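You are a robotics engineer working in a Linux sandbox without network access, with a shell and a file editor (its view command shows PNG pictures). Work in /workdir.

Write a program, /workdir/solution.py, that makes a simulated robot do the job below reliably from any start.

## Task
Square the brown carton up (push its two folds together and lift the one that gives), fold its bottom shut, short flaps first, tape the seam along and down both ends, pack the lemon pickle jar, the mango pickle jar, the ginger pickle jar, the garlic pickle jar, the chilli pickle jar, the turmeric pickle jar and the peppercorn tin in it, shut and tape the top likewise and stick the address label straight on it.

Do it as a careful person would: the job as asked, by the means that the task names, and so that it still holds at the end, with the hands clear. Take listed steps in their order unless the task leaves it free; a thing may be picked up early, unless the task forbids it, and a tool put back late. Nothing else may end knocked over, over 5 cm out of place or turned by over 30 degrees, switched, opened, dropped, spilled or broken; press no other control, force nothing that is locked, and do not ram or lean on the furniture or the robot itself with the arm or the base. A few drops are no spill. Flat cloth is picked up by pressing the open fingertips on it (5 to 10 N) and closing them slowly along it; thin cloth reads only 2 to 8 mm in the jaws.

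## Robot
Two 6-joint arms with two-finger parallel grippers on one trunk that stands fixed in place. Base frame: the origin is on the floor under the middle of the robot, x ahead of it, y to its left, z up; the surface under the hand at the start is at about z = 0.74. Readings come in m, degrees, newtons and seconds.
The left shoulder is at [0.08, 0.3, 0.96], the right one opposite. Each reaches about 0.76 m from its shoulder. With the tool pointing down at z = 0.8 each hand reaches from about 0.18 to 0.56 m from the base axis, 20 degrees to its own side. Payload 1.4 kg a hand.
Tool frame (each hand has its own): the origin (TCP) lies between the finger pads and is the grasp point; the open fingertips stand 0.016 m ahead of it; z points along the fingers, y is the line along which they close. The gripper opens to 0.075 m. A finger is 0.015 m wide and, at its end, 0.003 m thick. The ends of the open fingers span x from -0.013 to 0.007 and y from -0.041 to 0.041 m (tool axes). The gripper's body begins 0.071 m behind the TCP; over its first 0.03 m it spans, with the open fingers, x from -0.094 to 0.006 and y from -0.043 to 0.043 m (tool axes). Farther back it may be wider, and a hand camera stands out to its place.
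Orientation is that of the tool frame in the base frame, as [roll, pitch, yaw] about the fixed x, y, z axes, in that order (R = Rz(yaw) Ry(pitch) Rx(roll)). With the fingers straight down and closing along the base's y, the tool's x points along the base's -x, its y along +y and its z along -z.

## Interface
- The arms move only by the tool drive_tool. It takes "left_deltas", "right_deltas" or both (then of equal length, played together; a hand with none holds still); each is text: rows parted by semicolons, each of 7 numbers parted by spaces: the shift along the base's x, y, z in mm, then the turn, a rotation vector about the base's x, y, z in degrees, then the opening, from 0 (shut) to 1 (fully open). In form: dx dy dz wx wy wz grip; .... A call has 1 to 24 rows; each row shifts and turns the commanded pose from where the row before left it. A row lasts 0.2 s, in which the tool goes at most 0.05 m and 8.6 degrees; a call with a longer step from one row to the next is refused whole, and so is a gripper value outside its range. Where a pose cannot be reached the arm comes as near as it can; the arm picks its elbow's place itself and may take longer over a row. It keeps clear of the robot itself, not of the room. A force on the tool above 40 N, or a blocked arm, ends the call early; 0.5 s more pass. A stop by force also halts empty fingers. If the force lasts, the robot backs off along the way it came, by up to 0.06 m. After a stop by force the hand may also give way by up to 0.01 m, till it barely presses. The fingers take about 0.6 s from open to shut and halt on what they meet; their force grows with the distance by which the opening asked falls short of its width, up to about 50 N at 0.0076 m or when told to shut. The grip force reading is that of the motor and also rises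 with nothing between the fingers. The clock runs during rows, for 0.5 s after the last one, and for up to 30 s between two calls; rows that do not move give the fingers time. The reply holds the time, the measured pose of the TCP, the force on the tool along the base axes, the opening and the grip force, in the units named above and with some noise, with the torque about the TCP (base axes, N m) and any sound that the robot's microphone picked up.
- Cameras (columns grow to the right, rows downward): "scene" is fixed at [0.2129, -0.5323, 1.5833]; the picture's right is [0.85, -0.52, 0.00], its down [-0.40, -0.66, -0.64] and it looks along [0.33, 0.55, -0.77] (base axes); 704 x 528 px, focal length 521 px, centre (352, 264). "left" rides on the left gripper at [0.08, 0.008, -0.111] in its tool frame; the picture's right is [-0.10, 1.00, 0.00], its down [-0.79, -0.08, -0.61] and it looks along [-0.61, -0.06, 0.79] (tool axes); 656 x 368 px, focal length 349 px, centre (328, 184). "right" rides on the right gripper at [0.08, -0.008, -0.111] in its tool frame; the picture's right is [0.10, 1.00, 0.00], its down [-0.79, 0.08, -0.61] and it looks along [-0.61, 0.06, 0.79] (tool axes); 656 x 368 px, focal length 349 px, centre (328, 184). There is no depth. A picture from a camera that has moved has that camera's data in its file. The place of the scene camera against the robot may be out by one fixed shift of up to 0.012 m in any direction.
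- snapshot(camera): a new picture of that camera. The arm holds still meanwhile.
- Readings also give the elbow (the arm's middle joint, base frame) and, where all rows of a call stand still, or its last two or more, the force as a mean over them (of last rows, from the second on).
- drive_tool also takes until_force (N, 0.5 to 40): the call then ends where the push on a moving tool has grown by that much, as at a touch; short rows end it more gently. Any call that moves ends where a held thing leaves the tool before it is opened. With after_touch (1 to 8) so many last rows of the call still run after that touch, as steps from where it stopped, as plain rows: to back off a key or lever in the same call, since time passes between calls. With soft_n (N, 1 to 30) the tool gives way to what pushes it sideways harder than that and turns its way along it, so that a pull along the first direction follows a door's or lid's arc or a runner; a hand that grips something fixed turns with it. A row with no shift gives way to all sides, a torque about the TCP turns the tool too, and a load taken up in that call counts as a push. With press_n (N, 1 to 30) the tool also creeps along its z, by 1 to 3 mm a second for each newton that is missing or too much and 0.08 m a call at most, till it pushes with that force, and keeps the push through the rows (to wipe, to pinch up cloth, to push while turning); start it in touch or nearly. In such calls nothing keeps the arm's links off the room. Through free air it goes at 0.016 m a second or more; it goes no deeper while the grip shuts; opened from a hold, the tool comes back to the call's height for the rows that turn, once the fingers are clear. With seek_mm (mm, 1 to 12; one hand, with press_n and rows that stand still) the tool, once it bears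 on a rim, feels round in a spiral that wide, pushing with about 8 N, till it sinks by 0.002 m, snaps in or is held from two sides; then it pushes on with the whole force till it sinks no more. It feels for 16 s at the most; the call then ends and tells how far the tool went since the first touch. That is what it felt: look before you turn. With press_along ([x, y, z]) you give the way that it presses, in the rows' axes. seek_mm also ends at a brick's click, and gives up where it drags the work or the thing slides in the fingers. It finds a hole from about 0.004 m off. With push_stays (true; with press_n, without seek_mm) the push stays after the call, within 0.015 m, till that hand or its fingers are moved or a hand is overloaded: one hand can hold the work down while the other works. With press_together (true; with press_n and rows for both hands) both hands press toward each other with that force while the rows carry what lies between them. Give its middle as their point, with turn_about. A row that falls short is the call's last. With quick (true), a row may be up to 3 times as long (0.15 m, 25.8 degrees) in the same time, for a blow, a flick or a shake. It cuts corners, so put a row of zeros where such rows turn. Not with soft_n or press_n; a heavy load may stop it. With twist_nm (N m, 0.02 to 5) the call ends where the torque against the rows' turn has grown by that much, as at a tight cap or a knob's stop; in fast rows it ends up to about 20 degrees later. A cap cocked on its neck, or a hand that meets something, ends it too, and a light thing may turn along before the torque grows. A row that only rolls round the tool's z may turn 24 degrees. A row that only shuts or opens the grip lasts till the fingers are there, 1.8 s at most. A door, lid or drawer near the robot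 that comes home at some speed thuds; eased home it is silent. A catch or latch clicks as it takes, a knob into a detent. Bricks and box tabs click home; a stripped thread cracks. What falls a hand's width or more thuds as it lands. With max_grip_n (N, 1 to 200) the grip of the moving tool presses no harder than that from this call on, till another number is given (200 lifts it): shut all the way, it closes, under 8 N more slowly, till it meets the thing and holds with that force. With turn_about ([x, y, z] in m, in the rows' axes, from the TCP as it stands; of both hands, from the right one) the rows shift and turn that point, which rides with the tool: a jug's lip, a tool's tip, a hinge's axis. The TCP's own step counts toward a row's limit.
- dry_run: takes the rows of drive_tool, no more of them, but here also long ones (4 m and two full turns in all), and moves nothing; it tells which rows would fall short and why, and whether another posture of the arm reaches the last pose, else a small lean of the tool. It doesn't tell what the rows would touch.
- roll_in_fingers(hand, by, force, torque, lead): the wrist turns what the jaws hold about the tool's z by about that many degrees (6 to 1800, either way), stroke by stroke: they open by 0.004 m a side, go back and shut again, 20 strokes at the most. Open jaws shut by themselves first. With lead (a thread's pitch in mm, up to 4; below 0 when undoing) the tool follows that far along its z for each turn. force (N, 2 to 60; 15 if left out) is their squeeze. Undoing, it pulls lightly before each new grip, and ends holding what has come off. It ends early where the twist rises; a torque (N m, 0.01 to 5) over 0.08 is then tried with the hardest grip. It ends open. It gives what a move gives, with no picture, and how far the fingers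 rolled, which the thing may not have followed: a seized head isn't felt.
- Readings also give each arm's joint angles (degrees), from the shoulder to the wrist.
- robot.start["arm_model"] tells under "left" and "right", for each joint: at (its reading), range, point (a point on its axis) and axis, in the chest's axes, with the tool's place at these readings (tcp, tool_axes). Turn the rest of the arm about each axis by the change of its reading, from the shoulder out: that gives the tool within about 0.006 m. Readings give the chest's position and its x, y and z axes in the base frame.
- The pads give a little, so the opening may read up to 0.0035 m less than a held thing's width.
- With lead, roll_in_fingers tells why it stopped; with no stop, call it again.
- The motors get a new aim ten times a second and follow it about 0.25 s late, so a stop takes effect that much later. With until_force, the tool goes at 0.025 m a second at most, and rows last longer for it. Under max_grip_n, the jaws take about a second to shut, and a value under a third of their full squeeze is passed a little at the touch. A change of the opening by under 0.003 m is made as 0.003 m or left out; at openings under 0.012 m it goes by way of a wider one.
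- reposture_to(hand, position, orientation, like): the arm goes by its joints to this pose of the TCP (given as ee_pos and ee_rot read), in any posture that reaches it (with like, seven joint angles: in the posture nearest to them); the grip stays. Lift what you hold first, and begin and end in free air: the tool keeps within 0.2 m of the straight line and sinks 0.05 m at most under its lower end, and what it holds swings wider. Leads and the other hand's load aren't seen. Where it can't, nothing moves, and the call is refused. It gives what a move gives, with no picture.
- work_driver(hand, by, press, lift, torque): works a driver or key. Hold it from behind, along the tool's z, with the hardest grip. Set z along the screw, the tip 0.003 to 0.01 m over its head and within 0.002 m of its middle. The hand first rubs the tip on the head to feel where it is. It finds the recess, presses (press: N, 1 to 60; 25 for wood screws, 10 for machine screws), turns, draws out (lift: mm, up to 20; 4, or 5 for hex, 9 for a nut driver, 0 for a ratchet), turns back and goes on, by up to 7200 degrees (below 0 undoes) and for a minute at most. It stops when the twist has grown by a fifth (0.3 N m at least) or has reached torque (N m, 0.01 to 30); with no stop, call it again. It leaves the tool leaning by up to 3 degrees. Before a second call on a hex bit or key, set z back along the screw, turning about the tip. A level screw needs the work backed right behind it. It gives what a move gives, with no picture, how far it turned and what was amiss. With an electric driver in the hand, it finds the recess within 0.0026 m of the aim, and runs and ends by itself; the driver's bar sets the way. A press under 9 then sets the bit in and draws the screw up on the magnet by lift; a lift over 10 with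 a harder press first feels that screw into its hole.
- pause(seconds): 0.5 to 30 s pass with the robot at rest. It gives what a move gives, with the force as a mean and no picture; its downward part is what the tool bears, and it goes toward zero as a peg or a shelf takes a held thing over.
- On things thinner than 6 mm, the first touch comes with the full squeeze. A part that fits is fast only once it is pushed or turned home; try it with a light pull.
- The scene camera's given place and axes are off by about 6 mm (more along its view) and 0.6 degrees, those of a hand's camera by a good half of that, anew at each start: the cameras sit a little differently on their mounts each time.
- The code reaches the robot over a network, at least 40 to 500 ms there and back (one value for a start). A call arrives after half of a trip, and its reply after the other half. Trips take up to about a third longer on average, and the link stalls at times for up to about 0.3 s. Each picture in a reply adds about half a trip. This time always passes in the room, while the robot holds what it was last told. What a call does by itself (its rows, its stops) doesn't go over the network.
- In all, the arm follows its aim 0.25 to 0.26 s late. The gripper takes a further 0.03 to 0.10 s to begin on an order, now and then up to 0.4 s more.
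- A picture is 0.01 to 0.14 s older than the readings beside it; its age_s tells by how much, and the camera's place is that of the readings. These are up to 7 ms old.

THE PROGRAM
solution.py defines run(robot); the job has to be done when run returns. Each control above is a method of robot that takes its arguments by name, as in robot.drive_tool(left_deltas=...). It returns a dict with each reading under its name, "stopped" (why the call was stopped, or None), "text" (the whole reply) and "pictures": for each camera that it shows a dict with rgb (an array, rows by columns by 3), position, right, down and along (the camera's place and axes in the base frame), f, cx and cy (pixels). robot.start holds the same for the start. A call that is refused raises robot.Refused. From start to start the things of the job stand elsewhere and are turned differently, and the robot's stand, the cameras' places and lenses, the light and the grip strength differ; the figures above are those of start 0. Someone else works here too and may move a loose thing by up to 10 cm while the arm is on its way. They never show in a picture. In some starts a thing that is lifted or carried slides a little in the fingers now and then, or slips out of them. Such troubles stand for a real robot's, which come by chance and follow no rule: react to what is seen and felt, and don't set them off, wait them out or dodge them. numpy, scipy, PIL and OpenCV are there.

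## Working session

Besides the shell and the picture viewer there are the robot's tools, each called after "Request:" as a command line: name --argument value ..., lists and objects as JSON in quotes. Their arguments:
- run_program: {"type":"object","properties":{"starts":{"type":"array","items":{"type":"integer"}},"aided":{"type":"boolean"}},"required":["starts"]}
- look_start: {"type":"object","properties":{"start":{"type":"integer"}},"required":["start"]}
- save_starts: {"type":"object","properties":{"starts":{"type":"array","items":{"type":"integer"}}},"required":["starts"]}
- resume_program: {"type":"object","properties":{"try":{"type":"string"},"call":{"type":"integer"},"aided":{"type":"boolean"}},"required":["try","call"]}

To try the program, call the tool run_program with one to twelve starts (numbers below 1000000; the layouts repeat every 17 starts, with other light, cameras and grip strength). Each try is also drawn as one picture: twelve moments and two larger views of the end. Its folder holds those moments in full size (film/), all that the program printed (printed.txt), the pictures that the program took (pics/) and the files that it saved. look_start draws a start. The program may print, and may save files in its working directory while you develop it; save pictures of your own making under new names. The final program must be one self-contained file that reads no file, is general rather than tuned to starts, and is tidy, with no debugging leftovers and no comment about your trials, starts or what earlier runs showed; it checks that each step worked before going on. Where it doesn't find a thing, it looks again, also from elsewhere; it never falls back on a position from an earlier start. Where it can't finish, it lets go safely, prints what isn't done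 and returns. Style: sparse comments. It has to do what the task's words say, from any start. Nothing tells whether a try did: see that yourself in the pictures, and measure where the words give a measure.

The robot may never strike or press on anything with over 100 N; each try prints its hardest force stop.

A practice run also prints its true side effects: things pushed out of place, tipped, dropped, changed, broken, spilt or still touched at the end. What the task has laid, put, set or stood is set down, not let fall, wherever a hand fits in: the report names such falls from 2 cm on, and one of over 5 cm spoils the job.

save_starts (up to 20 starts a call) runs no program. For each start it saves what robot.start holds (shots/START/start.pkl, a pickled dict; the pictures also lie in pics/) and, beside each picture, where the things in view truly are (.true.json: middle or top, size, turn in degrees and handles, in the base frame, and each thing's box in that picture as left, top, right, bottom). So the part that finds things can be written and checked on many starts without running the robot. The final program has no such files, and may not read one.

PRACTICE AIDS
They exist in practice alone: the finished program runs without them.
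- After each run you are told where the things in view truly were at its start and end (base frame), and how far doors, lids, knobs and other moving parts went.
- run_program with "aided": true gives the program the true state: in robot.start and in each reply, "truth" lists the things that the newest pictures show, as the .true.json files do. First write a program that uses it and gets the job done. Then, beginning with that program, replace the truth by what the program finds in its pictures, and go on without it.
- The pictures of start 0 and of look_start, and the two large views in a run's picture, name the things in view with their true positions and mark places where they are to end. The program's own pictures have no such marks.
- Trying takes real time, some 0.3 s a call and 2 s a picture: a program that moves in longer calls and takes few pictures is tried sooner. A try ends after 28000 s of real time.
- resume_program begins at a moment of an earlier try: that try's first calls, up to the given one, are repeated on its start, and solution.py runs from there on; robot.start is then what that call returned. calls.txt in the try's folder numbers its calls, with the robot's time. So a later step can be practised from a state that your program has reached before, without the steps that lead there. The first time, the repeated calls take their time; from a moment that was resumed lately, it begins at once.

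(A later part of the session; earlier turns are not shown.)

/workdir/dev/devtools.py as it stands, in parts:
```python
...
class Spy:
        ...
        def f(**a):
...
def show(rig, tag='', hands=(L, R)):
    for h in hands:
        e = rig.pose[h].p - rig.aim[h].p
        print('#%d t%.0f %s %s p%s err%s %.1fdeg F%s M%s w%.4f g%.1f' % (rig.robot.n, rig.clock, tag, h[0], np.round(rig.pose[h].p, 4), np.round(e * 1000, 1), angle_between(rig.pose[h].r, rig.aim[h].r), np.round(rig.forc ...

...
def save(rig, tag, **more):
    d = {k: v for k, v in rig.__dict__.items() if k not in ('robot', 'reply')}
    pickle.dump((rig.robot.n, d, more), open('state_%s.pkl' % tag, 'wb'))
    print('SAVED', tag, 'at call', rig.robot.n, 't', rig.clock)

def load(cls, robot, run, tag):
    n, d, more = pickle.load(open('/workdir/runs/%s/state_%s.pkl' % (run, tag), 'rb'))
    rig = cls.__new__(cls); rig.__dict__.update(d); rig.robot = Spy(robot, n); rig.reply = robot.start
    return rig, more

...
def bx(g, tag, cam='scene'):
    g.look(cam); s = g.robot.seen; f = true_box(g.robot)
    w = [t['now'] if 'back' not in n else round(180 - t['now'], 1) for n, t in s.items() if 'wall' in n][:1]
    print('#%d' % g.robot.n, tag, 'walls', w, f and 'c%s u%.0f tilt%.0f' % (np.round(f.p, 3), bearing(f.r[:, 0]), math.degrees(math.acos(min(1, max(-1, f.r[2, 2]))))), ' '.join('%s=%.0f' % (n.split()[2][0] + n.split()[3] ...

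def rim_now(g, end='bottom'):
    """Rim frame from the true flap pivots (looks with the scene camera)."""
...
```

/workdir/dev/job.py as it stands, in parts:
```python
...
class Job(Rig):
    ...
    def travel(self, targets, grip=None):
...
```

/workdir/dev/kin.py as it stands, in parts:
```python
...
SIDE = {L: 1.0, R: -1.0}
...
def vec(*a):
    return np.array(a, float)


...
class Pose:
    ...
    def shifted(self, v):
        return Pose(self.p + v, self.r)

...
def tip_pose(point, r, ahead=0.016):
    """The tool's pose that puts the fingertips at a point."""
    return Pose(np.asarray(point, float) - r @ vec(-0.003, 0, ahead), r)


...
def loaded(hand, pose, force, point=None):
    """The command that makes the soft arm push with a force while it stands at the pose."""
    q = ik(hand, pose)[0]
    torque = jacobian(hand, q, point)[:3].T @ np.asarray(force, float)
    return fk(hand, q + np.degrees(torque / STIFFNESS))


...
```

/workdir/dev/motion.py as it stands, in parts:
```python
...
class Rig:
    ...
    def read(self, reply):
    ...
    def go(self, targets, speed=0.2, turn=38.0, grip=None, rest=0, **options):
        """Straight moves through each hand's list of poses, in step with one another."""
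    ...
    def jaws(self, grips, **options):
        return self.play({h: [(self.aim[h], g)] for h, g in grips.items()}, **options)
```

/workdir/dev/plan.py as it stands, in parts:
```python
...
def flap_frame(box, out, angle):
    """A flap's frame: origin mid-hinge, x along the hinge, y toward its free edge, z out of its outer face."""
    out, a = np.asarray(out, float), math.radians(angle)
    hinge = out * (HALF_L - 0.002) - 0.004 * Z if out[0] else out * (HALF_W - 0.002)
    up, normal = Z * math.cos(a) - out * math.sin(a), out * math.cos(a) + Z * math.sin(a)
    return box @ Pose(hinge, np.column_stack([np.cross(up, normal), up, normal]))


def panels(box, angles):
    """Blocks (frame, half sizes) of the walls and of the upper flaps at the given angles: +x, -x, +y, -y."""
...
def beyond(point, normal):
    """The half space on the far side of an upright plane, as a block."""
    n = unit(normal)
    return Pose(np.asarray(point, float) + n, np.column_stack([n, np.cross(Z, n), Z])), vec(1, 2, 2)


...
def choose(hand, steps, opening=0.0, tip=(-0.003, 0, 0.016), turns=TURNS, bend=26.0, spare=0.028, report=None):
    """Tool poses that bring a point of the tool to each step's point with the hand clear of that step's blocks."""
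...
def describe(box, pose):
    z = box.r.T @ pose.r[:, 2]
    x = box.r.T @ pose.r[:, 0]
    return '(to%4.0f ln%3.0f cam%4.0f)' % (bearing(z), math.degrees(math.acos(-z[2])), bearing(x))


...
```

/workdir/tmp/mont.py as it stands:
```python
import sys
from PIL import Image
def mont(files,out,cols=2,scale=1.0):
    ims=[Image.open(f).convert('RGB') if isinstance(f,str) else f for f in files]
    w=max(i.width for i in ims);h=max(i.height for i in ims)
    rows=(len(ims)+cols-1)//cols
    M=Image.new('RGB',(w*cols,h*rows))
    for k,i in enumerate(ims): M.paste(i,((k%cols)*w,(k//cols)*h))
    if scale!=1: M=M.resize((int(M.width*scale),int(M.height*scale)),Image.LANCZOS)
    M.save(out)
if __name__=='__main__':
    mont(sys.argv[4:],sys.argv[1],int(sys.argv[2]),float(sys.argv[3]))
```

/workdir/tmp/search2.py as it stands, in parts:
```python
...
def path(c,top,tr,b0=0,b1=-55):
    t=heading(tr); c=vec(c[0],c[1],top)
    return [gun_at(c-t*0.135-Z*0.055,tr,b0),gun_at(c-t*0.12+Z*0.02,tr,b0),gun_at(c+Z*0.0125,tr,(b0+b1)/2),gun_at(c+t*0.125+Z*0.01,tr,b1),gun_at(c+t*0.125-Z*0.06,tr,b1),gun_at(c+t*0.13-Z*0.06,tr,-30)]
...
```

```bash
cd /workdir; cat dev/box.py dev/plan.py dev/job.py dev/gun.py dev/devtools.py; cat solution.py
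```

```text
from kin import *
HALF_L, HALF_W, WALL, FLAP = 0.11, 0.08, 0.096, 0.08


def hand_axes(toward, lean, spin=0.0):
    return down(toward, lean) @ rot(Z, spin)


def tipped(tube, spot, n=9, bend=26.0, skew=48.0):
    """The left tool's poses that stand the lying tube (x along its axis) on its far end at the spot."""
    hinge = vec(-WALL / 2, 0.03, HALF_W - 0.002)
    flat = Pose(hinge + vec(-0.058, 0, 0), tool_axes(heading(-skew), heading(90 - skew)))
    bent = flat.turned(rot(Y, bend), hinge)
    y0, y1 = bearing(tube.r[:, 0]), bearing(spot.r[:, 0]) - 90
    out = []
    for t in np.linspace(0, 1, n + 1):
        a = math.radians(90 * t)
        p = tube.p + (spot.p - tube.p) * t
        p[2] = TABLE + (FLAP + WALL / 2) * math.sin(a) + HALF_W * math.cos(a) + (0.012 if t else 0)
        last = Pose(p, rot(Z, y0 + (y1 - y0) * t) @ rot(Y, 90 * t))
        out.append(last @ bent)
    last = last.shifted(-0.014 * Z)
    return tube @ flat.turned(rot(Y, bend)), out, [last @ bent, last @ flat]


def on_flap(box, out, angle, reach, along=0.0, off=0.003):
    """A point on a flap's outer face; `out` is its wall's normal in the box's frame, whose origin is the rim's middle."""
    out = np.asarray(out, float)
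    a = math.radians(angle)
    hinge = out * (HALF_L - 0.002) - 0.004 * Z if out[0] else out * (HALF_W - 0.002)
    return box @ (hinge + reach * (Z * math.cos(a) - out * math.sin(a)) + off * (out * math.cos(a) + Z * math.sin(a)) + along * np.abs(np.cross(Z, out)))
from kin import *
from shape import *
from box import *

ENDS, SIDES = (X, -X), (Y, -Y)
TRUNK = (Pose((0.045, 0, 0.86)), vec(0.115, 0.48, 0.03))
TOP = (Pose((0.5, 0, TABLE - 0.5)), vec(0.3, 1.0, 0.5))


def flap_frame(box, out, angle):
    """A flap's frame: origin mid-hinge, x along the hinge, y toward its free edge, z out of its outer face."""
    out, a = np.asarray(out, float), math.radians(angle)
    hinge = out * (HALF_L - 0.002) - 0.004 * Z if out[0] else out * (HALF_W - 0.002)
    up, normal = Z * math.cos(a) - out * math.sin(a), out * math.cos(a) + Z * math.sin(a)
    return box @ Pose(hinge, np.column_stack([np.cross(up, normal), up, normal]))


def panels(box, angles):
    """Blocks (frame, half sizes) of the walls and of the upper flaps at the given angles: +x, -x, +y, -y."""
    depth = box.p[2] - TABLE
    blocks = []
    for out, angle in zip(ENDS + SIDES, angles):
        half = HALF_W if out[0] else HALF_L
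        blocks.append((flap_frame(box, out, 0) @ Pose((0, -depth / 2, 0)), vec(half, depth / 2, 0.002)))
        blocks.append((flap_frame(box, out, angle) @ Pose((0, FLAP / 2, 0)), vec(half, FLAP / 2, 0.002)))
    return blocks


def beyond(point, normal):
    """The half space on the far side of an upright plane, as a block."""
    n = unit(normal)
    return Pose(np.asarray(point, float) + n, np.column_stack([n, np.cross(Z, n), Z])), vec(1, 2, 2)


def clearance(points, radii, blocks):
    least = np.full(points.shape[:-2], 1.0)
    for frame, half in blocks:
        d = np.abs((points - frame.p) @ frame.r) - half
        least = np.minimum(least, (np.linalg.norm(np.maximum(d, 0), axis=-1) + np.minimum(d.max(-1), 0) - radii).min(-1))
    return least


TURNS = np.array([hand_axes(toward, lean, spin) for lean in (0, 12, 24, 36, 48, 60, 72)
                  for toward in (np.arange(0, 360, 15 if lean > 20 else 30) if lean else [0]) for spin in range(0, 360, 15)])


def choose(hand, steps, opening=0.0, tip=(-0.003, 0, 0.016), turns=TURNS, bend=26.0, spare=0.028, report=None):
    """Tool poses that bring a point of the tool to each step's point with the hand clear of that step's blocks."""
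    balls = hand_balls(Pose(), opening)
    back = np.maximum(0.016 - balls[:, 2], 0)
    balls, back = balls[back > spare], back[back > spare]
    room = np.clip(back * 0.3, 0.006, 0.022)
    offsets = np.einsum('kij,nj->kni', turns, balls[:, :3] - tip)
    alive, scores = np.arange(len(turns)), []
    for point, blocks in steps:
        score = np.full(len(turns), -9.0)
        free = np.minimum(clearance(point + offsets, balls[:, 3] + room, blocks + [TRUNK, TOP]), 0) / 0.015 + 1
        for k in np.flatnonzero(free > 0):
            score[k] = min(free[k], ik(hand, Pose(point - turns[k] @ tip, turns[k]))[1] / 22)
        scores.append(score)
    keep = [np.flatnonzero(s > min(0.2, s.max() - 0.3)) for s in scores]
    cost, trail = (1 - scores[0][keep[0]]) ** 2, []
    for a, b, s in zip(keep, keep[1:], scores[1:]):
        turn = np.degrees(np.arccos(np.clip((turns[b].reshape(-1, 9) @ turns[a].reshape(-1, 9).T - 1) / 2, -1, 1)))
        total = cost + 0.03 * (turn / bend) ** 2 + 5.0 * (turn > bend)
        trail.append(total.argmin(1))
        cost = total.min(1) + (1 - s[b]) ** 2
    picks = [int(cost.argmin())]
    for t in trail[::-1]:
        picks.append(int(t[picks[-1]]))
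    picks = [k[i] for k, i in zip(keep, picks[::-1])]
    if report is not None:
        report.append([round(float(s[k]), 2) for s, k in zip(scores, picks)])
    return [Pose(point - turns[k] @ tip, turns[k]) for (point, _), k in zip(steps, picks)]


def describe(box, pose):
    z = box.r.T @ pose.r[:, 2]
    x = box.r.T @ pose.r[:, 0]
    return '(to%4.0f ln%3.0f cam%4.0f)' % (bearing(z), math.degrees(math.acos(-z[2])), bearing(x))


def route(hand, start, goal, blocks, other, opening, held=None):
    """Poses to swing through from start to goal, lifted over what is in the way; None if there is no clear way."""
    def room(q):
        pose = fk(hand, q)
        balls = np.vstack([hand_balls(pose, opening), arm_balls(hand, pose)[5:]])
        if held is not None:
            balls = np.vstack([balls, np.column_stack([pose @ held[:, :3], held[:, 3]])])
        return min(float(clearance(balls[:, :3], balls[:, 3], blocks + [TRUNK, TOP])), gap(balls, other))

    def clear(a, b):
        key = (tuple(a), tuple(b))
        if key not in known:
            ts = np.linspace(0, 1, 3 + int(np.abs(b - a).max() / 6))
            known[key] = all(room(q) > min(0.02, near[0] + 0.1 * np.linalg.norm(fk(hand, q).p - start.p), near[1] + 0.1 * np.linalg.norm(fk(hand, q).p - goal.p))
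                             for q in a + (b - a) * ts[1:-1, None])
        return known[key]

    def lifts(pose, q):
        out = [(0, q)]
        for dz in (0.05, 0.1, 0.16):
            up, margin = ik(hand, pose.shifted(dz * Z))
            if margin > 5:
                out.append((dz, up))
        return out + [(0.007 * d, q - vec(0, d, 0, 0, 0, 0)) for d in (12, 24, 36) if q[1] - d > -45]

    qa, qb = ik(hand, start)[0], ik(hand, goal)[0]
    near, known = (room(qa) - 0.003, room(qb) - 0.003), {}
    for _, a, b in sorted(((da + db, a, b) for da, a in lifts(start, qa) for db, b in lifts(goal, qb)), key=lambda c: c[0]):
        if (a is qa or clear(qa, a)) and (b is qb or clear(b, qb)) and clear(a, b):
            return [fk(hand, q) for q in (a, b) if q is not qa and q is not qb] + [goal]
    return None
from motion import *
from plan import *
from gun import *


class Job(Rig):
    blocks = {}
    held = {}

    def travel(self, targets, grip=None):
        paths = {}
        for h, goal in targets.items():
            o = R if h == L else L
            opening = 0.075 * max(self.grip[h], (grip or {}).get(h, 0))
            paths[h] = route(h, self.aim[h], goal, list(self.blocks.values()), all_balls(o, targets.get(o, self.aim[o]), 0.075), opening, self.held.get(h))
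            if paths[h] is None:
                raise Trouble('no clear way for the %s hand' % h)
        return self.swing(paths, grip)
from kin import *
ROLLER = vec(0.234, -0.033, 0)
ROLLER_R = 0.0125

def gun_axes(travel, tilt):
    t = heading(travel); b = math.radians(tilt)
    gx = -Z * math.cos(b) + t * math.sin(b); gy = -(t * math.cos(b) + Z * math.sin(b))
    return np.column_stack([gx, gy, np.cross(gx, gy)])

def gun_at(point, travel, tilt):
    r = gun_axes(travel, tilt)
    return Pose(np.asarray(point) - r @ ROLLER, r)

def grasp(along, slant, reverse, side=1, deep=0.002):
    """The tool's pose in the gun's frame."""
    s = math.radians(slant)
    return Pose((along, 0, -side * deep), tool_axes(vec(math.sin(s), 0, -side * math.cos(s)), X if reverse else -X))

def gun_balls(g):
    b = [(x, 0, 0, 0.018) for x in (-0.045, -0.015, 0.015, 0.05)]
    b += [(0.128 + 0.03 * math.cos(a), 0.025 + 0.03 * math.sin(a), 0, 0.032) for a in np.arange(6) * math.pi / 3]
    b += [(0.2, -0.015, 0, 0.03), (0.234, -0.033, 0.014, 0.016), (0.234, -0.033, -0.014, 0.016)]
    b = np.array(b)
    return np.column_stack([g @ b[:, :3], b[:, 3]])
import pickle, os, time, sys
import numpy as np
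from kin import *
np.set_printoptions(precision=4, suppress=True, linewidth=170)

class Spy:
    """Development wrapper: numbers calls, logs replies."""
    def __init__(self, robot, n=0):
        self._r = robot; self.n = n; self.start = robot.start; self.Refused = robot.Refused; self.truth = {}
        self.log = open('log.pkl', 'ab'); self.hook = None
        self._t(robot.start)
    def _t(self, r):
        self.seen = {t['name']: t for t in r.get('truth', [])}
        self.truth.update(self.seen)
    def __getattr__(self, name):
        def f(**a):
            try:
                r = getattr(self._r, name)(**a)
            except self.Refused as e:
                print('REFUSED', name, e); raise
            self.n += 1
            self._t(r)
            rr = {k: v for k, v in r.items() if k != 'pictures'}
            rr['cams'] = {c: {k: v for k, v in p.items() if k != 'rgb'} for c, p in r.get('pictures', {}).items()}
            pickle.dump((self.n, name, a, rr), self.log); self.log.flush()
            extra = {k: v for k, v in r.items() if not any(k.endswith(s) for s in ('_ee_pos','_ee_rot','_wrist_force','_moment','_width','_gripper_force','_joint angles','_elbow','mean force',"z of")) and k not in ('text','truth','pictures','clock','chest position','chest axes','taken','stopped')}
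            extra = {k: v for k, v in extra.items() if not k.startswith('stop')}
            st = r.get('stopped')
            if st and 'as much as was asked' in st: st = None
            if st or extra: print('  [%d %s] %s %s' % (self.n, name, (st or '')[:150], str(extra)[:250] if extra else ''))
            return r
        return f

def show(rig, tag='', hands=(L, R)):
    for h in hands:
        e = rig.pose[h].p - rig.aim[h].p
        print('#%d t%.0f %s %s p%s err%s %.1fdeg F%s M%s w%.4f g%.1f' % (rig.robot.n, rig.clock, tag, h[0], np.round(rig.pose[h].p, 4), np.round(e * 1000, 1), angle_between(rig.pose[h].r, rig.aim[h].r), np.round(rig.force[h],1), np.round(rig.moment[h],2), rig.width[h], rig.squeeze[h]))

def cart(spy):
    s = ''
    for n, t in spy.seen.items():
        if n == 'brown carton': s += ' C%s yaw%s tilt%s' % (t['centre'], t['yaw'], t['tilt'])
        elif 'now' in t: s += ' %s=%s' % (n.replace('brown carton ', '').replace(' flap', '').replace(' ','_'), t['now'])
    return s

def save(rig, tag, **more):
    d = {k: v for k, v in rig.__dict__.items() if k not in ('robot', 'reply')}
    pickle.dump((rig.robot.n, d, more), open('state_%s.pkl' % tag, 'wb'))
    print('SAVED', tag, 'at call', rig.robot.n, 't', rig.clock)

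def load(cls, robot, run, tag):
    n, d, more = pickle.load(open('/workdir/runs/%s/state_%s.pkl' % (run, tag), 'rb'))
    rig = cls.__new__(cls); rig.__dict__.update(d); rig.robot = Spy(robot, n); rig.reply = robot.start
    return rig, more

def ang(g, tag, cam='scene'):
    g.look(cam); s = g.robot.seen
    w = [t['now'] if 'back' not in n else round(180 - t['now'], 1) for n, t in s.items() if 'wall' in n][:1]
    c = s.get('brown carton', {})
    print(tag, 'walls', w, c.get('centre'), c.get('yaw'), c.get('tilt'), ' '.join('%s=%s' % (n.split()[2][0] + n.split()[3][0], t['now']) for n, t in sorted(s.items()) if 'flap' in n))

_PIV = {'front bottom': (0, -0.078, -0.048), 'back bottom': (0, 0.078, -0.048), 'left bottom': (0.108, 0, -0.044), 'right bottom': (-0.108, 0, -0.044),
        'front top': (0, -0.078, 0.048), 'back top': (0, 0.078, 0.048), 'left top': (0.108, 0, 0.044), 'right top': (-0.108, 0, 0.044)}

def true_box(spy):
    """Carton frame: x toward the left wall, y toward the back wall, z toward the top."""
    a, b = [], []
    for k, p in _PIV.items():
        t = spy.seen.get('brown carton %s flap' % k)
        if t: a.append(p); b.append(t['pivot'])
    a, b = np.array(a), np.array(b)
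    if len(a) < 3: return None
    r = Rotation.align_vectors(b - b.mean(0), a - a.mean(0))[0].as_matrix()
    return Pose(b.mean(0) - r @ a.mean(0), r)

def true_rim(spy):
    """Frame at the middle of the upper rim, x along the seam to the left."""
    f = true_box(spy)
    u = f.r[:, 0] * np.sign(f.r[1, 0])
    return Pose(f.p + Z * 0.048, rot(Z, bearing(u)))

def bx(g, tag, cam='scene'):
    g.look(cam); s = g.robot.seen; f = true_box(g.robot)
    w = [t['now'] if 'back' not in n else round(180 - t['now'], 1) for n, t in s.items() if 'wall' in n][:1]
    print('#%d' % g.robot.n, tag, 'walls', w, f and 'c%s u%.0f tilt%.0f' % (np.round(f.p, 3), bearing(f.r[:, 0]), math.degrees(math.acos(min(1, max(-1, f.r[2, 2]))))), ' '.join('%s=%.0f' % (n.split()[2][0] + n.split()[3][0], t['now']) for n, t in sorted(s.items()) if 'flap' in n), [n for n in s if 'tape' in n and 'gun' not in n] or '')

def rim_now(g, end='bottom'):
    """Rim frame from the true flap pivots (looks with the scene camera)."""
    g.look('scene'); s = g.robot.seen
    fl = {n.split()[2]: t for n, t in s.items() if 'flap' in n}
    long = next(t for k, t in fl.items() if k in ('front', 'back'))
    u = np.array(long['axis']); u = u * np.sign(u[1]); u[2] = 0; u = unit(u)
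    if 'front' in fl and 'back' in fl: c = (np.array(fl['front']['pivot']) + fl['back']['pivot']) / 2
    elif 'left' in fl and 'right' in fl: c = (np.array(fl['left']['pivot']) + fl['right']['pivot']) / 2
    else: c = true_box(g.robot).p
    c[2] = true_box(g.robot).p[2] + 0.048
    return Pose(c, rot(Z, bearing(u)))
import sys; sys.path.insert(0,'/workdir/dev')
from job import *
from devtools import *
def run(robot):
    g=Job(Spy(robot,61))
    g.place(L,g.pose[L]); g.place(R,tip_pose(vec(0.3,-0.45,0.9),down(0,10)))
    bx(g,'start'); f=true_box(g.robot)
    tube=Pose(f.p,rot(Z,bearing(f.r[:,2])))
    g.blocks={'box':(tube,vec(0.13,0.115,0.085))}
    spot=Pose((0.42,-0.0,0.916),rot(Z,115))
    a,b,c=tipped(tube,spot,bend=22)
    print([round(ik(L,p)[1]) for p in [a]+b+c])
    back=a.shifted(vec(-0.05,-0.05,0.005))
    g.travel({L:back},grip={L:0.9}); bx(g,'back')
    g.go({L:a},speed=0.1,rest=1); bx(g,'at')
    g.go({L:b[0]},grip={L:0},speed=0.03,rest=2); bx(g,'shut')
    g.go({L:b[1:]},speed=0.12,turn=25,rest=1); bx(g,'up')
    g.go({L:c},speed=0.08,turn=25,rest=1); bx(g,'down'); save(g,'down')
    g.jaws({L:0.4}); g.go({L:c[-1].shifted(-0.06*c[-1].r[:,2])}); bx(g,'free'); save(g,'up')
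    box=rim_now(g); print(box)
    g.blocks={'box':(box,vec(0.115,0.085,0.085))}
    A=(-30,-10,10,25,40,70,100,125,140); P={}
    for h in (L,R):
        out=X*SIDE[h]
        steps=[(flap_frame(box,out,a)@vec(0,0.06,0.008),panels(box,(max(a,0),max(a,0),0,0))+[beyond(box.p,box.r@-out)]) for a in A]
        P[h]=choose(h,steps)
        P[h]=[loaded(h,p,-flap_frame(box,out,a).r[:,2]*np.clip(a*0.06,0,2.5)) for p,a in zip(P[h],A)]
    g.travel({h:P[h][0].shifted(box.r@X*SIDE[h]*0.02) for h in P},grip={L:0,R:0}); bx(g,'far')
    save(g,'far')
    for k,a in enumerate(A):
        g.go({h:P[h][k] for h in P},speed=0.08,rest=1); bx(g,'fold %d'%a); print('   F',np.round(g.force[L],1),np.round(g.force[R],1),[np.round((g.pose[h].p-g.aim[h].p)*1000) for h in P])
    save(g,'in')
    g.go({h:P[h][3].shifted(Z*0.01) for h in (L,R)},speed=0.1); bx(g,'free'); bx(g,'free'); save(g,'short')
```

View /workdir/start0/pics/000_scene.png

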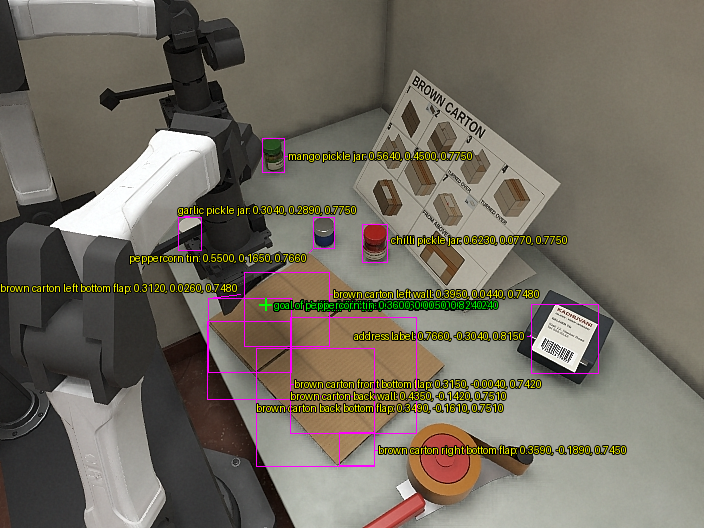

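```bash
cd /workdir; cat dev/viz.py dev/layouts.py tmp/m.sh; ls runs; ls runs/029_start6 runs/029_start6/pics | head -80; ls shots; cat runs/022_start*/solution.py
```

```text
import json,sys,pickle
sys.path.insert(0,'/workdir/tmp')
from motion import *
from PIL import Image,ImageDraw
from mont import mont
np.set_printoptions(precision=4,suppress=True,linewidth=170)
def cam(path):
    path=path.replace('.png','')
    j=json.load(open(path+'.json'));j['rgb']=np.array(Image.open(path+'.png').convert('RGB'))
    return Camera(j)
def ortho(c,x0,x1,y0,y1,z,res=0.0005,grid=0.02,gamma=0.7):
    xs=np.arange(x1,x0,-res);ys=np.arange(y1,y0,-res)
    P=np.stack([xs[:,None]+0*ys,ys+0*xs[:,None],np.full((len(xs),len(ys)),z)],-1)
    uv=c.project(P).astype(np.float32)
    im=cv2.remap(c.rgb,uv[...,0],uv[...,1],cv2.INTER_CUBIC)
    im=Image.fromarray((255*(im/255.)**gamma).astype(np.uint8));d=ImageDraw.Draw(im,'RGBA')
    if grid:
        for x in np.arange(np.ceil(x0/grid)*grid,x1,grid): d.line([(0,(x1-x)/res),(im.width,(x1-x)/res)],fill=(0,255,255,70));d.text((0,(x1-x)/res),'%.2f'%x,fill=(0,0,255,255))
        for y in np.arange(np.ceil(y0/grid)*grid,y1,grid): d.line([((y1-y)/res,0),((y1-y)/res,im.height)],fill=(0,255,255,70));d.text(((y1-y)/res,0),'%.2f'%y,fill=(0,0,255,255))
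    return im
def log(run):
    out=[];f=open('/workdir/runs/%s/log.pkl'%run,'rb')
    while True:
        try: out.append(pickle.load(f))
        except EOFError: return out
import json,glob,math,numpy as np
def layout(s):
    T={}
    for f in sorted(glob.glob('/workdir/shots/%d/pics/*.true.json'%s)+glob.glob('/workdir/shots/%d/*.true.json'%s)):
        j=json.load(open(f)); j=j if isinstance(j,list) else j.get('things',j)
        for t in j: T.setdefault(t['name'],t)
    return T
#!/bin/bash
# usage: m.sh run cols scale idx...  (idx = indices into sorted pics excluding 000_)
run=$(ls -d /workdir/runs/$1*); cols=$2; sc=$3; shift 3
python - "$run" "$cols" "$sc" "$@" <<'P'
import sys,glob
sys.path.insert(0,'/workdir/tmp')
from mont import mont
run=sys.argv[1]
fs=sorted(f for f in glob.glob(run+'/pics/*.png') if '/000_' not in f)
sel=[fs[int(i)] for i in sys.argv[4:]] or fs
print(len(fs),[f.split('/')[-1] for f in sel])
mont(sel,'/workdir/tmp/m.png',int(sys.argv[2]),float(sys.argv[3]))
P
002_start6
003_start6
004_start6
005_start6
006_start6
007_start6
008_start6
009_start6
010_start6
011_start6
012_start6
013_start6
014_start6
015_start6
016_start6
017_start6
018_start6
019_start6
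020_start6
021_start6
022_start6
023_start6
024_start6
025_start6
026_start6
027_start6
028_start6
029_start6
runs/029_start6:
calls.txt
film
film.png
log.pkl
pics
printed.txt
solution.py
state_down.pkl
state_far.pkl
state_in.pkl
state_short.pkl
state_up.pkl

runs/029_start6/pics:
083_scene.json
083_scene.png
086_scene.json
086_scene.png
090_scene.json
090_scene.png
092_scene.json
092_scene.png
094_scene.json
094_scene.png
098_scene.json
098_scene.png
100_scene.json
100_scene.png
103_scene.json
103_scene.png
104_scene.json
104_scene.png
106_scene.json
106_scene.png
108_scene.json
108_scene.png
110_scene.json
110_scene.png
112_scene.json
112_scene.png
114_scene.json
114_scene.png
116_scene.json
116_scene.png
118_scene.json
118_scene.png
120_scene.json
120_scene.png
122_scene.json
122_scene.png
124_scene.json
124_scene.png
126_scene.json
126_scene.png
127_scene.json
127_scene.png
0
1
10
11
12
13
14
15
16
2
3
4
5
6
7
8
9
import sys; sys.path.insert(0,'/workdir/dev')
from motion import *
from gun import *
from devtools import *
V=grasp(0.05,20,1,deep=0.003)
def cmd(G,F=(0,0,0)):
    pose=G@V; q=ik(R,pose)[0]
    tq=jacobian(R,q,G@vec(0.115,0.015,0))[:3].T@vec(0,0,4.0)+jacobian(R,q,G@ROLLER)[:3].T@np.asarray(F,float)
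    return fk(R,q+np.degrees(tq/STIFFNESS))
def st(g,tag,G,cam=L):
    g.look(cam); t=g.robot.seen.get('red tape gun',{}); m=g.pose[R]@V.inv()
    print('#%d'%g.robot.n,tag,'roller',np.round(m@ROLLER,3),'err',np.round((m@ROLLER-G@ROLLER)*1000),'rot',np.round(np.degrees(rlog(m.r@G.r.T))),'F',np.round(g.force[R],1),t.get('foot_top_z'),[n for n in g.robot.seen if 'tape' in n and 'gun' not in n])
def run(robot):
    g,_=load(Rig,robot,'021_start6','upright')
    P=tip_pose(vec(0.40,0.11,0.752),down(-80,35))
    g.go({L:P.shifted((0,0,0.05))}); g.go({L:loaded(L,P,(0,0,-8))},speed=0.08,rest=1)
    t=heading(105); p=vec(0.49,-0.21,0.752+0.0125)
    G=gun_at(p+Z*0.02,105,-20); g.go({R:cmd(G)},speed=0.1,rest=3); st(g,'above',G)
    G=gun_at(p,105,-20); g.go({R:cmd(G,(0,0,-3))},speed=0.05,rest=3); st(g,'touch',G)
    save(g,'touch')
    for d in (0.04,0.08,0.12,0.16):
        G=gun_at(p+t*d,105,-20); g.go({R:cmd(G,(0,0,-3))},speed=0.05,rest=2); st(g,'roll %.2f'%d,G)
    g.look('scene'); save(g,'rolled')
    G=gun_at(p+t*0.17+Z*0.03,105,-20); g.go({R:cmd(G)},speed=0.05,rest=2); st(g,'lift',G); g.look('scene')
    save(g,'lift')
```

```bash
cd /workdir; cat > solution.py <<'E'
import sys; sys.path.insert(0,'/workdir/dev')
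from job import *
from devtools import *
def run(robot):
    g,_=load(Job,robot,'029_start6','up')
    show(g); print(g.aim[L])
    box=rim_now(g); print(box); bx(g,'start')
    p=g.aim[L]; g.go({L:p.shifted(-0.03*p.r[:,2]+0.05*Z)},speed=0.1); bx(g,'clear')
    g.blocks={'box':(box,vec(0.115,0.085,0.085))}
    A=(-30,-10,10,25,40,70,100,125,140); P={}
    for h in (L,R):
        out=X*SIDE[h]
        steps=[(flap_frame(box,out,a)@vec(0,0.06,0.008),panels(box,(max(a,0),max(a,0),0,0))+[beyond(box.p,box.r@-out)]) for a in A]
        P[h]=choose(h,steps); print([describe(box,p) for p in P[h]])
        P[h]=[loaded(h,p,-flap_frame(box,out,a).r[:,2]*np.clip(a*0.06,0,2.5)) for p,a in zip(P[h],A)]
    g.jaws({L:0,R:0})
    for h in P:
        g.travel({h:P[h][0].shifted(box.r@X*SIDE[h]*0.02)}); bx(g,'far')
    save(g,'far')
    for k,a in enumerate(A):
        g.go({h:P[h][k] for h in P},speed=0.08,rest=1); bx(g,'fold %d'%a); print('   F',np.round(g.force[L],1),np.round(g.force[R],1),[np.round((g.pose[h].p-g.aim[h].p)*1000) for h in P])
    save(g,'in')
    g.go({h:P[h][3].shifted(Z*0.01) for h in (L,R)},speed=0.1); bx(g,'free'); bx(g,'free'); save(g,'short')
E
```

```text
(no output)
```

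Request:
resume_program --try "029_start6" --call 79 --aided true

```text
start 6: the program ran to its end; ended at 161 s after 30 calls; force stops 0; side effects: pc mango on the floor; pc mango was dropped, not set down; picture: runs/030_start6/film.png
truly, at the start (base frame, m): brown carton middle [0.435, 0.03, 0.742], turned -90.0 degrees; lemon pickle jar middle [0.26, 0.24, 0.775], turned -124.0 degrees; brown carton inside top [0.393, 0.03, 0.823], turned -90.0 degrees; mango pickle jar middle [0.376, 0.186, 0.775], turned -51.0 degrees; ginger pickle jar middle [0.609, 0.344, 0.775], turned -44.0 degrees; garlic pickle jar middle [0.402, 0.403, 0.775], turned 85.0 degrees; chilli pickle jar middle [0.565, 0.22, 0.775], turned 149.0 degrees; turmeric pickle jar middle [0.604, 0.131, 0.775], turned -24.0 degrees; peppercorn tin middle [0.643, 0.263, 0.766], turned 78.0 degrees; address label middle [0.65, -0.31, 0.815], turned -90.0 degrees; brown carton back bottom flap middle [0.346, -0.13, 0.751], turned to 0.0 degrees (shut 90.0, open 0.0); brown carton front bottom flap middle [0.346, 0.03, 0.742], turned to 0.0 degrees (shut 90.0, open 0.0); brown carton left bottom flap middle [0.35, 0.06, 0.748], turned to 0.0 degrees (shut 90.0, open 0.0); brown carton right bottom flap middle [0.35, -0.16, 0.745], turned to -0.0 degrees (shut 90.0, open 0.0); brown carton back wall middle [0.435, -0.13, 0.751], turned to 178.0 degrees (shut 90.0, open 0.0); brown carton left wall middle [0.435, 0.06, 0.748], turned to 2.0 degrees (shut 90.0, open 0.0)
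truly, at the end (base frame, m): brown carton middle [0.334, -0.039, 0.869], turned -63.0 degrees; lemon pickle jar middle [0.26, 0.24, 0.775], turned -124.0 degrees; brown carton inside top [0.406, -0.001, 0.911], turned -63.0 degrees; mango pickle jar middle [0.23, 0.473, 0.025], turned -90.0 degrees; ginger pickle jar middle [0.609, 0.344, 0.775], turned -44.0 degrees; garlic pickle jar middle [0.402, 0.403, 0.775], turned 85.0 degrees; chilli pickle jar middle [0.565, 0.22, 0.775], turned 149.0 degrees; turmeric pickle jar middle [0.604, 0.131, 0.775], turned -24.0 degrees; peppercorn tin middle [0.643, 0.263, 0.766], turned 78.0 degrees; address label middle [0.65, -0.31, 0.815], turned -90.0 degrees; brown carton left bottom flap middle [0.372, 0.063, 0.928], turned to 68.0 degrees (shut 90.0, open 0.0); brown carton right bottom flap middle [0.441, -0.066, 0.923], turned to 75.8 degrees (shut 90.0, open 0.0); brown carton right wall middle [0.458, -0.101, 0.869], turned to 89.1 degrees (shut 90.0, open 0.0); brown carton front bottom flap middle [0.334, -0.039, 0.958], turned to 0.4 degrees (shut 90.0, open 0.0); brown carton left wall middle [0.356, 0.097, 0.869], turned to 89.1 degrees (shut 90.0, open 0.0); brown carton back bottom flap middle [0.481, 0.035, 0.958], turned to -1.0 degrees (shut 90.0, open 0.0)
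truly, parts that move: brown carton back bottom flap turns from 90 (shut) to 0 (open) degrees: 0 at the start, -8.8 to 6.8 on the way, -1 at the end; brown carton front bottom flap turns from 90 (shut) to 0 (open) degrees: 0 at the start, 0 to 0.4 on the way, 0.4 at the end; brown carton left bottom flap turns from 90 (shut) to 0 (open) degrees: 0 at the start, 0 to 128 on the way, 68 at the end; brown carton right bottom flap turns from 90 (shut) to 0 (open) degrees: -0 at the start, -0 to 139.9 on the way, 75.8 at the end; brown carton back wall turns from 90 (shut) to 0 (open) degrees: 178 at the start, 87 to 178 on the way, 90.9 at the end; brown carton left wall turns from 90 (shut) to 0 (open) degrees: 2 at the start, 2 to 93 on the way, 89.1 at the end; brown carton right wall turns from 90 (shut) to 0 (open) degrees: 93 at the start, 89.1 to 93 on the way, 89.1 at the end; brown carton right top flap turns from 90 (shut) to 0 (open) degrees: -0 at the start, -0 to -0 on the way, -0 at the end
 3)', '(to-177 ln 36 cam   3)', '(to-177 ln 36 cam   3)', '(to-177 ln 36 cam   3)', '(to-177 ln 36 cam   3)', '(to-177 ln 36 cam   3)', '(to-177 ln 36 cam   3)', '(to-177 ln 36 cam   3)', '(to-177 ln 24 cam   3)']
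['(to -42 ln 36 cam 157)', '(to -42 ln 36 cam 157)', '(to -42 ln 36 cam 157)', '(to -42 ln 36 cam 157)', '(to -42 ln 36 cam 157)', '(to -27 ln 36 cam 153)', '(to -12 ln 36 cam 150)', '(to -12 ln 36 cam 168)', '(to   3 ln 24 cam-177)']
#86 far walls [89.9] c[ 0.404 -0.     0.868] u117 tilt179 bb=-1 fb=0 lb=-0 lt=1 
#88 far walls [89.9] c[ 0.406 -0.003  0.869] u117 tilt180 bb=-1 fb=0 lb=-0 rb=-0 rt=-0 
SAVED far at call 88 t 140.9
#90 fold -30 walls [89.9] c[ 0.406 -0.003  0.869] u117 tilt180 bb=-1 fb=0 lb=-0 rb=-0 rt=-0 
   F [-2.1  1.8 -1.2] [ 0.8 -0.5 -0.8] [array([-4.,  4., -2.]), array([-0., -0., -4.])]
#92 fold -10 walls [89.9] c[ 0.406 -0.003  0.869] u117 tilt180 bb=-1 fb=0 lb=-0 rb=-0 rt=-0 
   F [-2.6  2.4 -0.9] [ 3.3 -0.1  1. ] [array([ 0.,  2., -1.]), array([-0., -0., -7.])]
#94 fold 10 walls [89.7] c[ 0.406 -0.003  0.869] u117 tilt180 bb=-1 fb=0 lb=6 rb=6 
   F [-2.9  3.4 -2.4] [ 4.8 -0.4  0.1] [array([-3.,  7., -3.]), array([ 4., -5., -6.])]
#96 fold 25 walls [89.2] c[ 0.406 -0.003  0.869] u117 tilt180 bb=-1 fb=0 lb=14 rb=11 
   F [-3.2  5.1 -0.5] [ 5.5 -3.4  1.8] [array([-8., 16., -6.]), array([ 10., -14.,  -3.])]
#98 fold 40 walls [89.1] c[ 0.406 -0.003  0.869] u117 tilt180 bb=-1 fb=0 lb=22 rb=15 
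   F [-5.   6.7  0.1] [ 3.5 -5.2  0.9] [array([-16.,  24.,  -9.]), array([ 20., -22.,   2.])]
#100 fold 70 walls [89.1] c[ 0.406 -0.002  0.869] u117 tilt180 bb=-1 fb=0 lb=60 rb=38 
   F [-3.4  6.1  4.5] [-1.9 -7.8  2.2] [array([-13.,  20.,  -0.]), array([ 24., -21.,  14.])]
#102 fold 100 walls [89.1] c[0.407 0.    0.869] u117 tilt180 bb=-1 fb=0 lb=95 lt=1 rb=82 
   F [-0.7  1.6  4.3] [-3.  -5.   5.7] [array([ 3.,  5., 14.]), array([ 18., -10.,  23.])]
#104 fold 125 walls [89.1] c[ 0.408 -0.002  0.869] u117 tilt180 bb=-1 fb=0 lb=111 rb=124 rt=-0 
   F [ 1.2 -0.7  3.3] [0.2 1.3 3.2] [array([ 15., -10.,  21.]), array([-1.,  9., 14.])]
#106 fold 140 walls [89.1] c[ 0.408 -0.001  0.869] u117 tilt179 bb=-1 lb=128 lt=1 rb=140 rt=-0 
   F [-2.3  0.9  1.2] [-4.6 -0.4  1.6] [array([ 14., -12.,  14.]), array([-5., 12.,  9.])]
SAVED in at call 106 t 157.7
#108 free walls [89.1] c[ 0.407 -0.003  0.869] u117 tilt180 bb=-1 fb=0 lb=68 rb=76 
#109 free walls [89.1] c[ 0.407 -0.003  0.869] u117 tilt180 bb=-1 fb=0 lb=68 rb=76 
SAVED short at call 109 t 160.1
```

```bash
cd /workdir; cat > solution.py <<'E'
import sys; sys.path.insert(0,'/workdir/dev')
from job import *
from devtools import *
def run(robot):
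    g,_=load(Job,robot,'030_start6','short')
    box=rim_now(g); print(box); bx(g,'start')
    A=(50,80,110,135,155); P={}
    for h in (L,R):
        out=X*SIDE[h]
        steps=[(flap_frame(box,out,a)@vec(0,0.06,0.006),panels(box,(a,a,0,0))+[beyond(box.p,box.r@-out)]) for a in A]
        rep=[]; P[h]=choose(h,steps,report=rep); print([describe(box,p) for p in P[h]],rep)
        P[h]=[loaded(h,p,-flap_frame(box,out,a).r[:,2]*np.clip((a-50)*0.08,0,4)) for p,a in zip(P[h],A)]
    for k in range(2):
        g.go(P,speed=0.1,rest=1); bx(g,'in')
        g.go({h:P[h][-2::-1] for h in P},speed=0.15); bx(g,'free')
    save(g,'short')
    g.go({h:g.aim[h].shifted(0.05*Z) for h in P})
    box=rim_now(g)
    A=(-30,-10,10,30,50,70,88); P={}
    for h in (L,R):
        out=-Y*SIDE[h]; f=flap_frame(box,out,0); along=np.sign(f.r[:,0]@box.r[:,0])*0.02
        steps=[(flap_frame(box,out,a)@vec(along,0.06,0.006),panels(box,(90,90,max(a,0),max(a,0)))+[beyond(box.p,box.r@-out)]) for a in A]
        rep=[]; P[h]=choose(h,steps,report=rep); print([describe(box,p) for p in P[h]],rep)
        P[h]=[loaded(h,p,-flap_frame(box,out,a).r[:,2]*np.clip(a*0.15,0,5)) for p,a in zip(P[h],A)]
    g.blocks={'box':(box,vec(0.115,0.085,0.085))}
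    for h in P:
        g.travel({h:P[h][0]}); bx(g,'far')
    save(g,'far')
    for k,a in enumerate(A):
        if not k: continue
        g.go({h:P[h][k] for h in P},speed=0.08,rest=1); bx(g,'fold %d'%a); print('   F',np.round(g.force[L],1),np.round(g.force[R],1),[np.round((g.pose[h].p-g.aim[h].p)*1000) for h in P])
    save(g,'in',P=P)
    g.go({h:P[h][-2:1:-1] for h in (L,R)},speed=0.1); bx(g,'free'); save(g,'long',P=P)
E
```

```text
(no output)
```

Request:
resume_program --try "030_start6" --call 109 --aided true

```text
start 6: the program crashed; ended at 162 s after 2 calls; force stops 0; side effects: pc mango on the floor; pc mango was dropped, not set down; picture: runs/031_start6/film.png
truly, at the start (base frame, m): brown carton middle [0.435, 0.03, 0.742], turned -90.0 degrees; lemon pickle jar middle [0.26, 0.24, 0.775], turned -124.0 degrees; brown carton inside top [0.393, 0.03, 0.823], turned -90.0 degrees; mango pickle jar middle [0.376, 0.186, 0.775], turned -51.0 degrees; ginger pickle jar middle [0.609, 0.344, 0.775], turned -44.0 degrees; garlic pickle jar middle [0.402, 0.403, 0.775], turned 85.0 degrees; chilli pickle jar middle [0.565, 0.22, 0.775], turned 149.0 degrees; turmeric pickle jar middle [0.604, 0.131, 0.775], turned -24.0 degrees; peppercorn tin middle [0.643, 0.263, 0.766], turned 78.0 degrees; address label middle [0.65, -0.31, 0.815], turned -90.0 degrees; brown carton back bottom flap middle [0.346, -0.13, 0.751], turned to 0.0 degrees (shut 90.0, open 0.0); brown carton front bottom flap middle [0.346, 0.03, 0.742], turned to 0.0 degrees (shut 90.0, open 0.0); brown carton left bottom flap middle [0.35, 0.06, 0.748], turned to 0.0 degrees (shut 90.0, open 0.0); brown carton right bottom flap middle [0.35, -0.16,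 0.745], turned to -0.0 degrees (shut 90.0, open 0.0); brown carton back wall middle [0.435, -0.13, 0.751], turned to 178.0 degrees (shut 90.0, open 0.0); brown carton left wall middle [0.435, 0.06, 0.748], turned to 2.0 degrees (shut 90.0, open 0.0)
truly, at the end (base frame, m): brown carton middle [0.334, -0.039, 0.869], turned -63.0 degrees; lemon pickle jar middle [0.26, 0.24, 0.775], turned -124.0 degrees; brown carton inside top [0.406, -0.001, 0.911], turned -63.0 degrees; mango pickle jar middle [0.23, 0.473, 0.025], turned -90.0 degrees; garlic pickle jar middle [0.402, 0.403, 0.775], turned 85.0 degrees; peppercorn tin middle [0.643, 0.263, 0.766], turned 78.0 degrees; address label middle [0.65, -0.31, 0.815], turned -90.0 degrees; brown carton left bottom flap middle [0.372, 0.063, 0.928], turned to 68.0 degrees (shut 90.0, open 0.0); brown carton right bottom flap middle [0.441, -0.066, 0.923], turned to 75.8 degrees (shut 90.0, open 0.0); brown carton right wall middle [0.458, -0.101, 0.869], turned to 89.1 degrees (shut 90.0, open 0.0); brown carton front bottom flap middle [0.334, -0.039, 0.958], turned to 0.4 degrees (shut 90.0, open 0.0); brown carton left wall middle [0.356, 0.097, 0.869], turned to 89.1 degrees (shut 90.0, open 0.0); brown carton back bottom flap middle [0.481, 0.035, 0.958], turned to -1.0 degrees (shut 90.0, open 0.0); brown carton back wall middle [0.48, 0.034, 0.869], turned to 90.9 degrees (shut 90.0, open 0.0); brown carton right top flap middle [0.458, -0.102, 0.784], turned to -0.0 degrees (shut 90.0, open 0.0); brown carton left top flap middle [0.356, 0.097, 0.784], turned to 1.2 degrees (shut 90.0, open 0.0)
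truly, parts that move: brown carton back bottom flap turns from 90 (shut) to 0 (open) degrees: 0 at the start, -1 to 0 on the way, -1 at the end; brown carton front bottom flap turns from 90 (shut) to 0 (open) degrees: 0 at the start, 0 to 0.4 on the way, 0.4 at the end; brown carton left bottom flap turns from 90 (shut) to 0 (open) degrees: 0 at the start, 0 to 128 on the way, 68 at the end; brown carton right bottom flap turns from 90 (shut) to 0 (open) degrees: -0 at the start, -0 to 139.9 on the way, 75.8 at the end; brown carton back wall turns from 90 (shut) to 0 (open) degrees: 178 at the start, 90.1 to 178 on the way, 90.9 at the end; brown carton left wall turns from 90 (shut) to 0 (open) degrees: 2 at the start, 2 to 89.9 on the way, 89.1 at the end; brown carton back top flap turns from 90 (shut) to 0 (open) degrees: 1.5 at the start, 1.5 to 1.5 on the way, 1.5 at the end; brown carton right wall turns from 90 (shut) to 0 (open) degrees: 89.9 at the start, 89.1 to 89.9 on the way, 89.1 at the end
Pose([ 0.407  -0.0025  0.917 ], z[0. 0. 1.] x[-0.459  0.888  0.   ])
#111 start walls [89.1] c[ 0.407 -0.002  0.869] u117 tilt180 bb=-1 fb=0 lb=68 lt=1 rb=76 rt=-0 
['(to-177 ln 36 cam   3)', '(to-177 ln 36 cam   3)', '(to-177 ln 36 cam   3)', '(to 168 ln 24 cam   4)', '(to 168 ln 72 cam  88)'] [[1.0, 1.0, 1.0, 0.56, 0.02]]
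['(to -27 ln 36 cam 171)', '(to -12 ln 36 cam 168)', '(to -12 ln 36 cam 168)', '(to -12 ln 24 cam-176)', '(to -12 ln 72 cam -92)'] [[1.0, 0.91, 0.79, 0.56, -0.3]]
Traceback (most recent call last):
  File "solution.py", line 14, in run
    g.go(P,speed=0.1,rest=1); bx(g,'in')
    ~~~~^^^^^^^^^^^^^^^^^^^^
  File "/workdir/dev/motion.py", line 123, in go
    return self.play(paths, **options)
           ~~~~~~~~~^^^^^^^^^^^^^^^^^^
  File "/workdir/dev/motion.py", line 70, in play
    raise Trouble('the %s hand cannot reach %s %s' % (h, pose, np.round(q)))
motion.Trouble: the right hand cannot reach Pose([ 0.4451 -0.086   0.8722], z[ 0.035  0.604 -0.796] x[ 0.865 -0.418 -0.279]) [  21.   22.  109.   31.   33. -123.]
```

```bash
cd /workdir; python - <<'E'
s=open('solution.py').read()
s=s.replace("A=(50,80,110,135,155); P={}","A=(50,80,110,135,148); P={}").replace("vec(0,0.06,0.006),panels(box,(a,a,0,0))","vec(0,np.interp(a,(110,148),(0.06,0.05)),0.006),panels(box,(a,a,0,0))")
s=s.replace("rep=[]; P[h]=choose(h,steps,report=rep); print([describe(box,p) for p in P[h]],rep)\n        P[h]=[loaded(h,p,-flap_frame(box,out,a).r[:,2]*np.clip((a-50)*0.08,0,4)) for p,a in zip(P[h],A)]",
"rep=[]; P[h]=choose(h,steps[:-1],report=rep); print([describe(box,p) for p in P[h]],rep); P[h].append(tip_pose(steps[-1][0],P[h][-1].r))\n        P[h]=[loaded(h,p,-flap_frame(box,out,a).r[:,2]*np.clip((a-50)*0.08,0,5)) for p,a in zip(P[h],A)]")
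open('solution.py','w').write(s)
E
```

```text
(no output)
```

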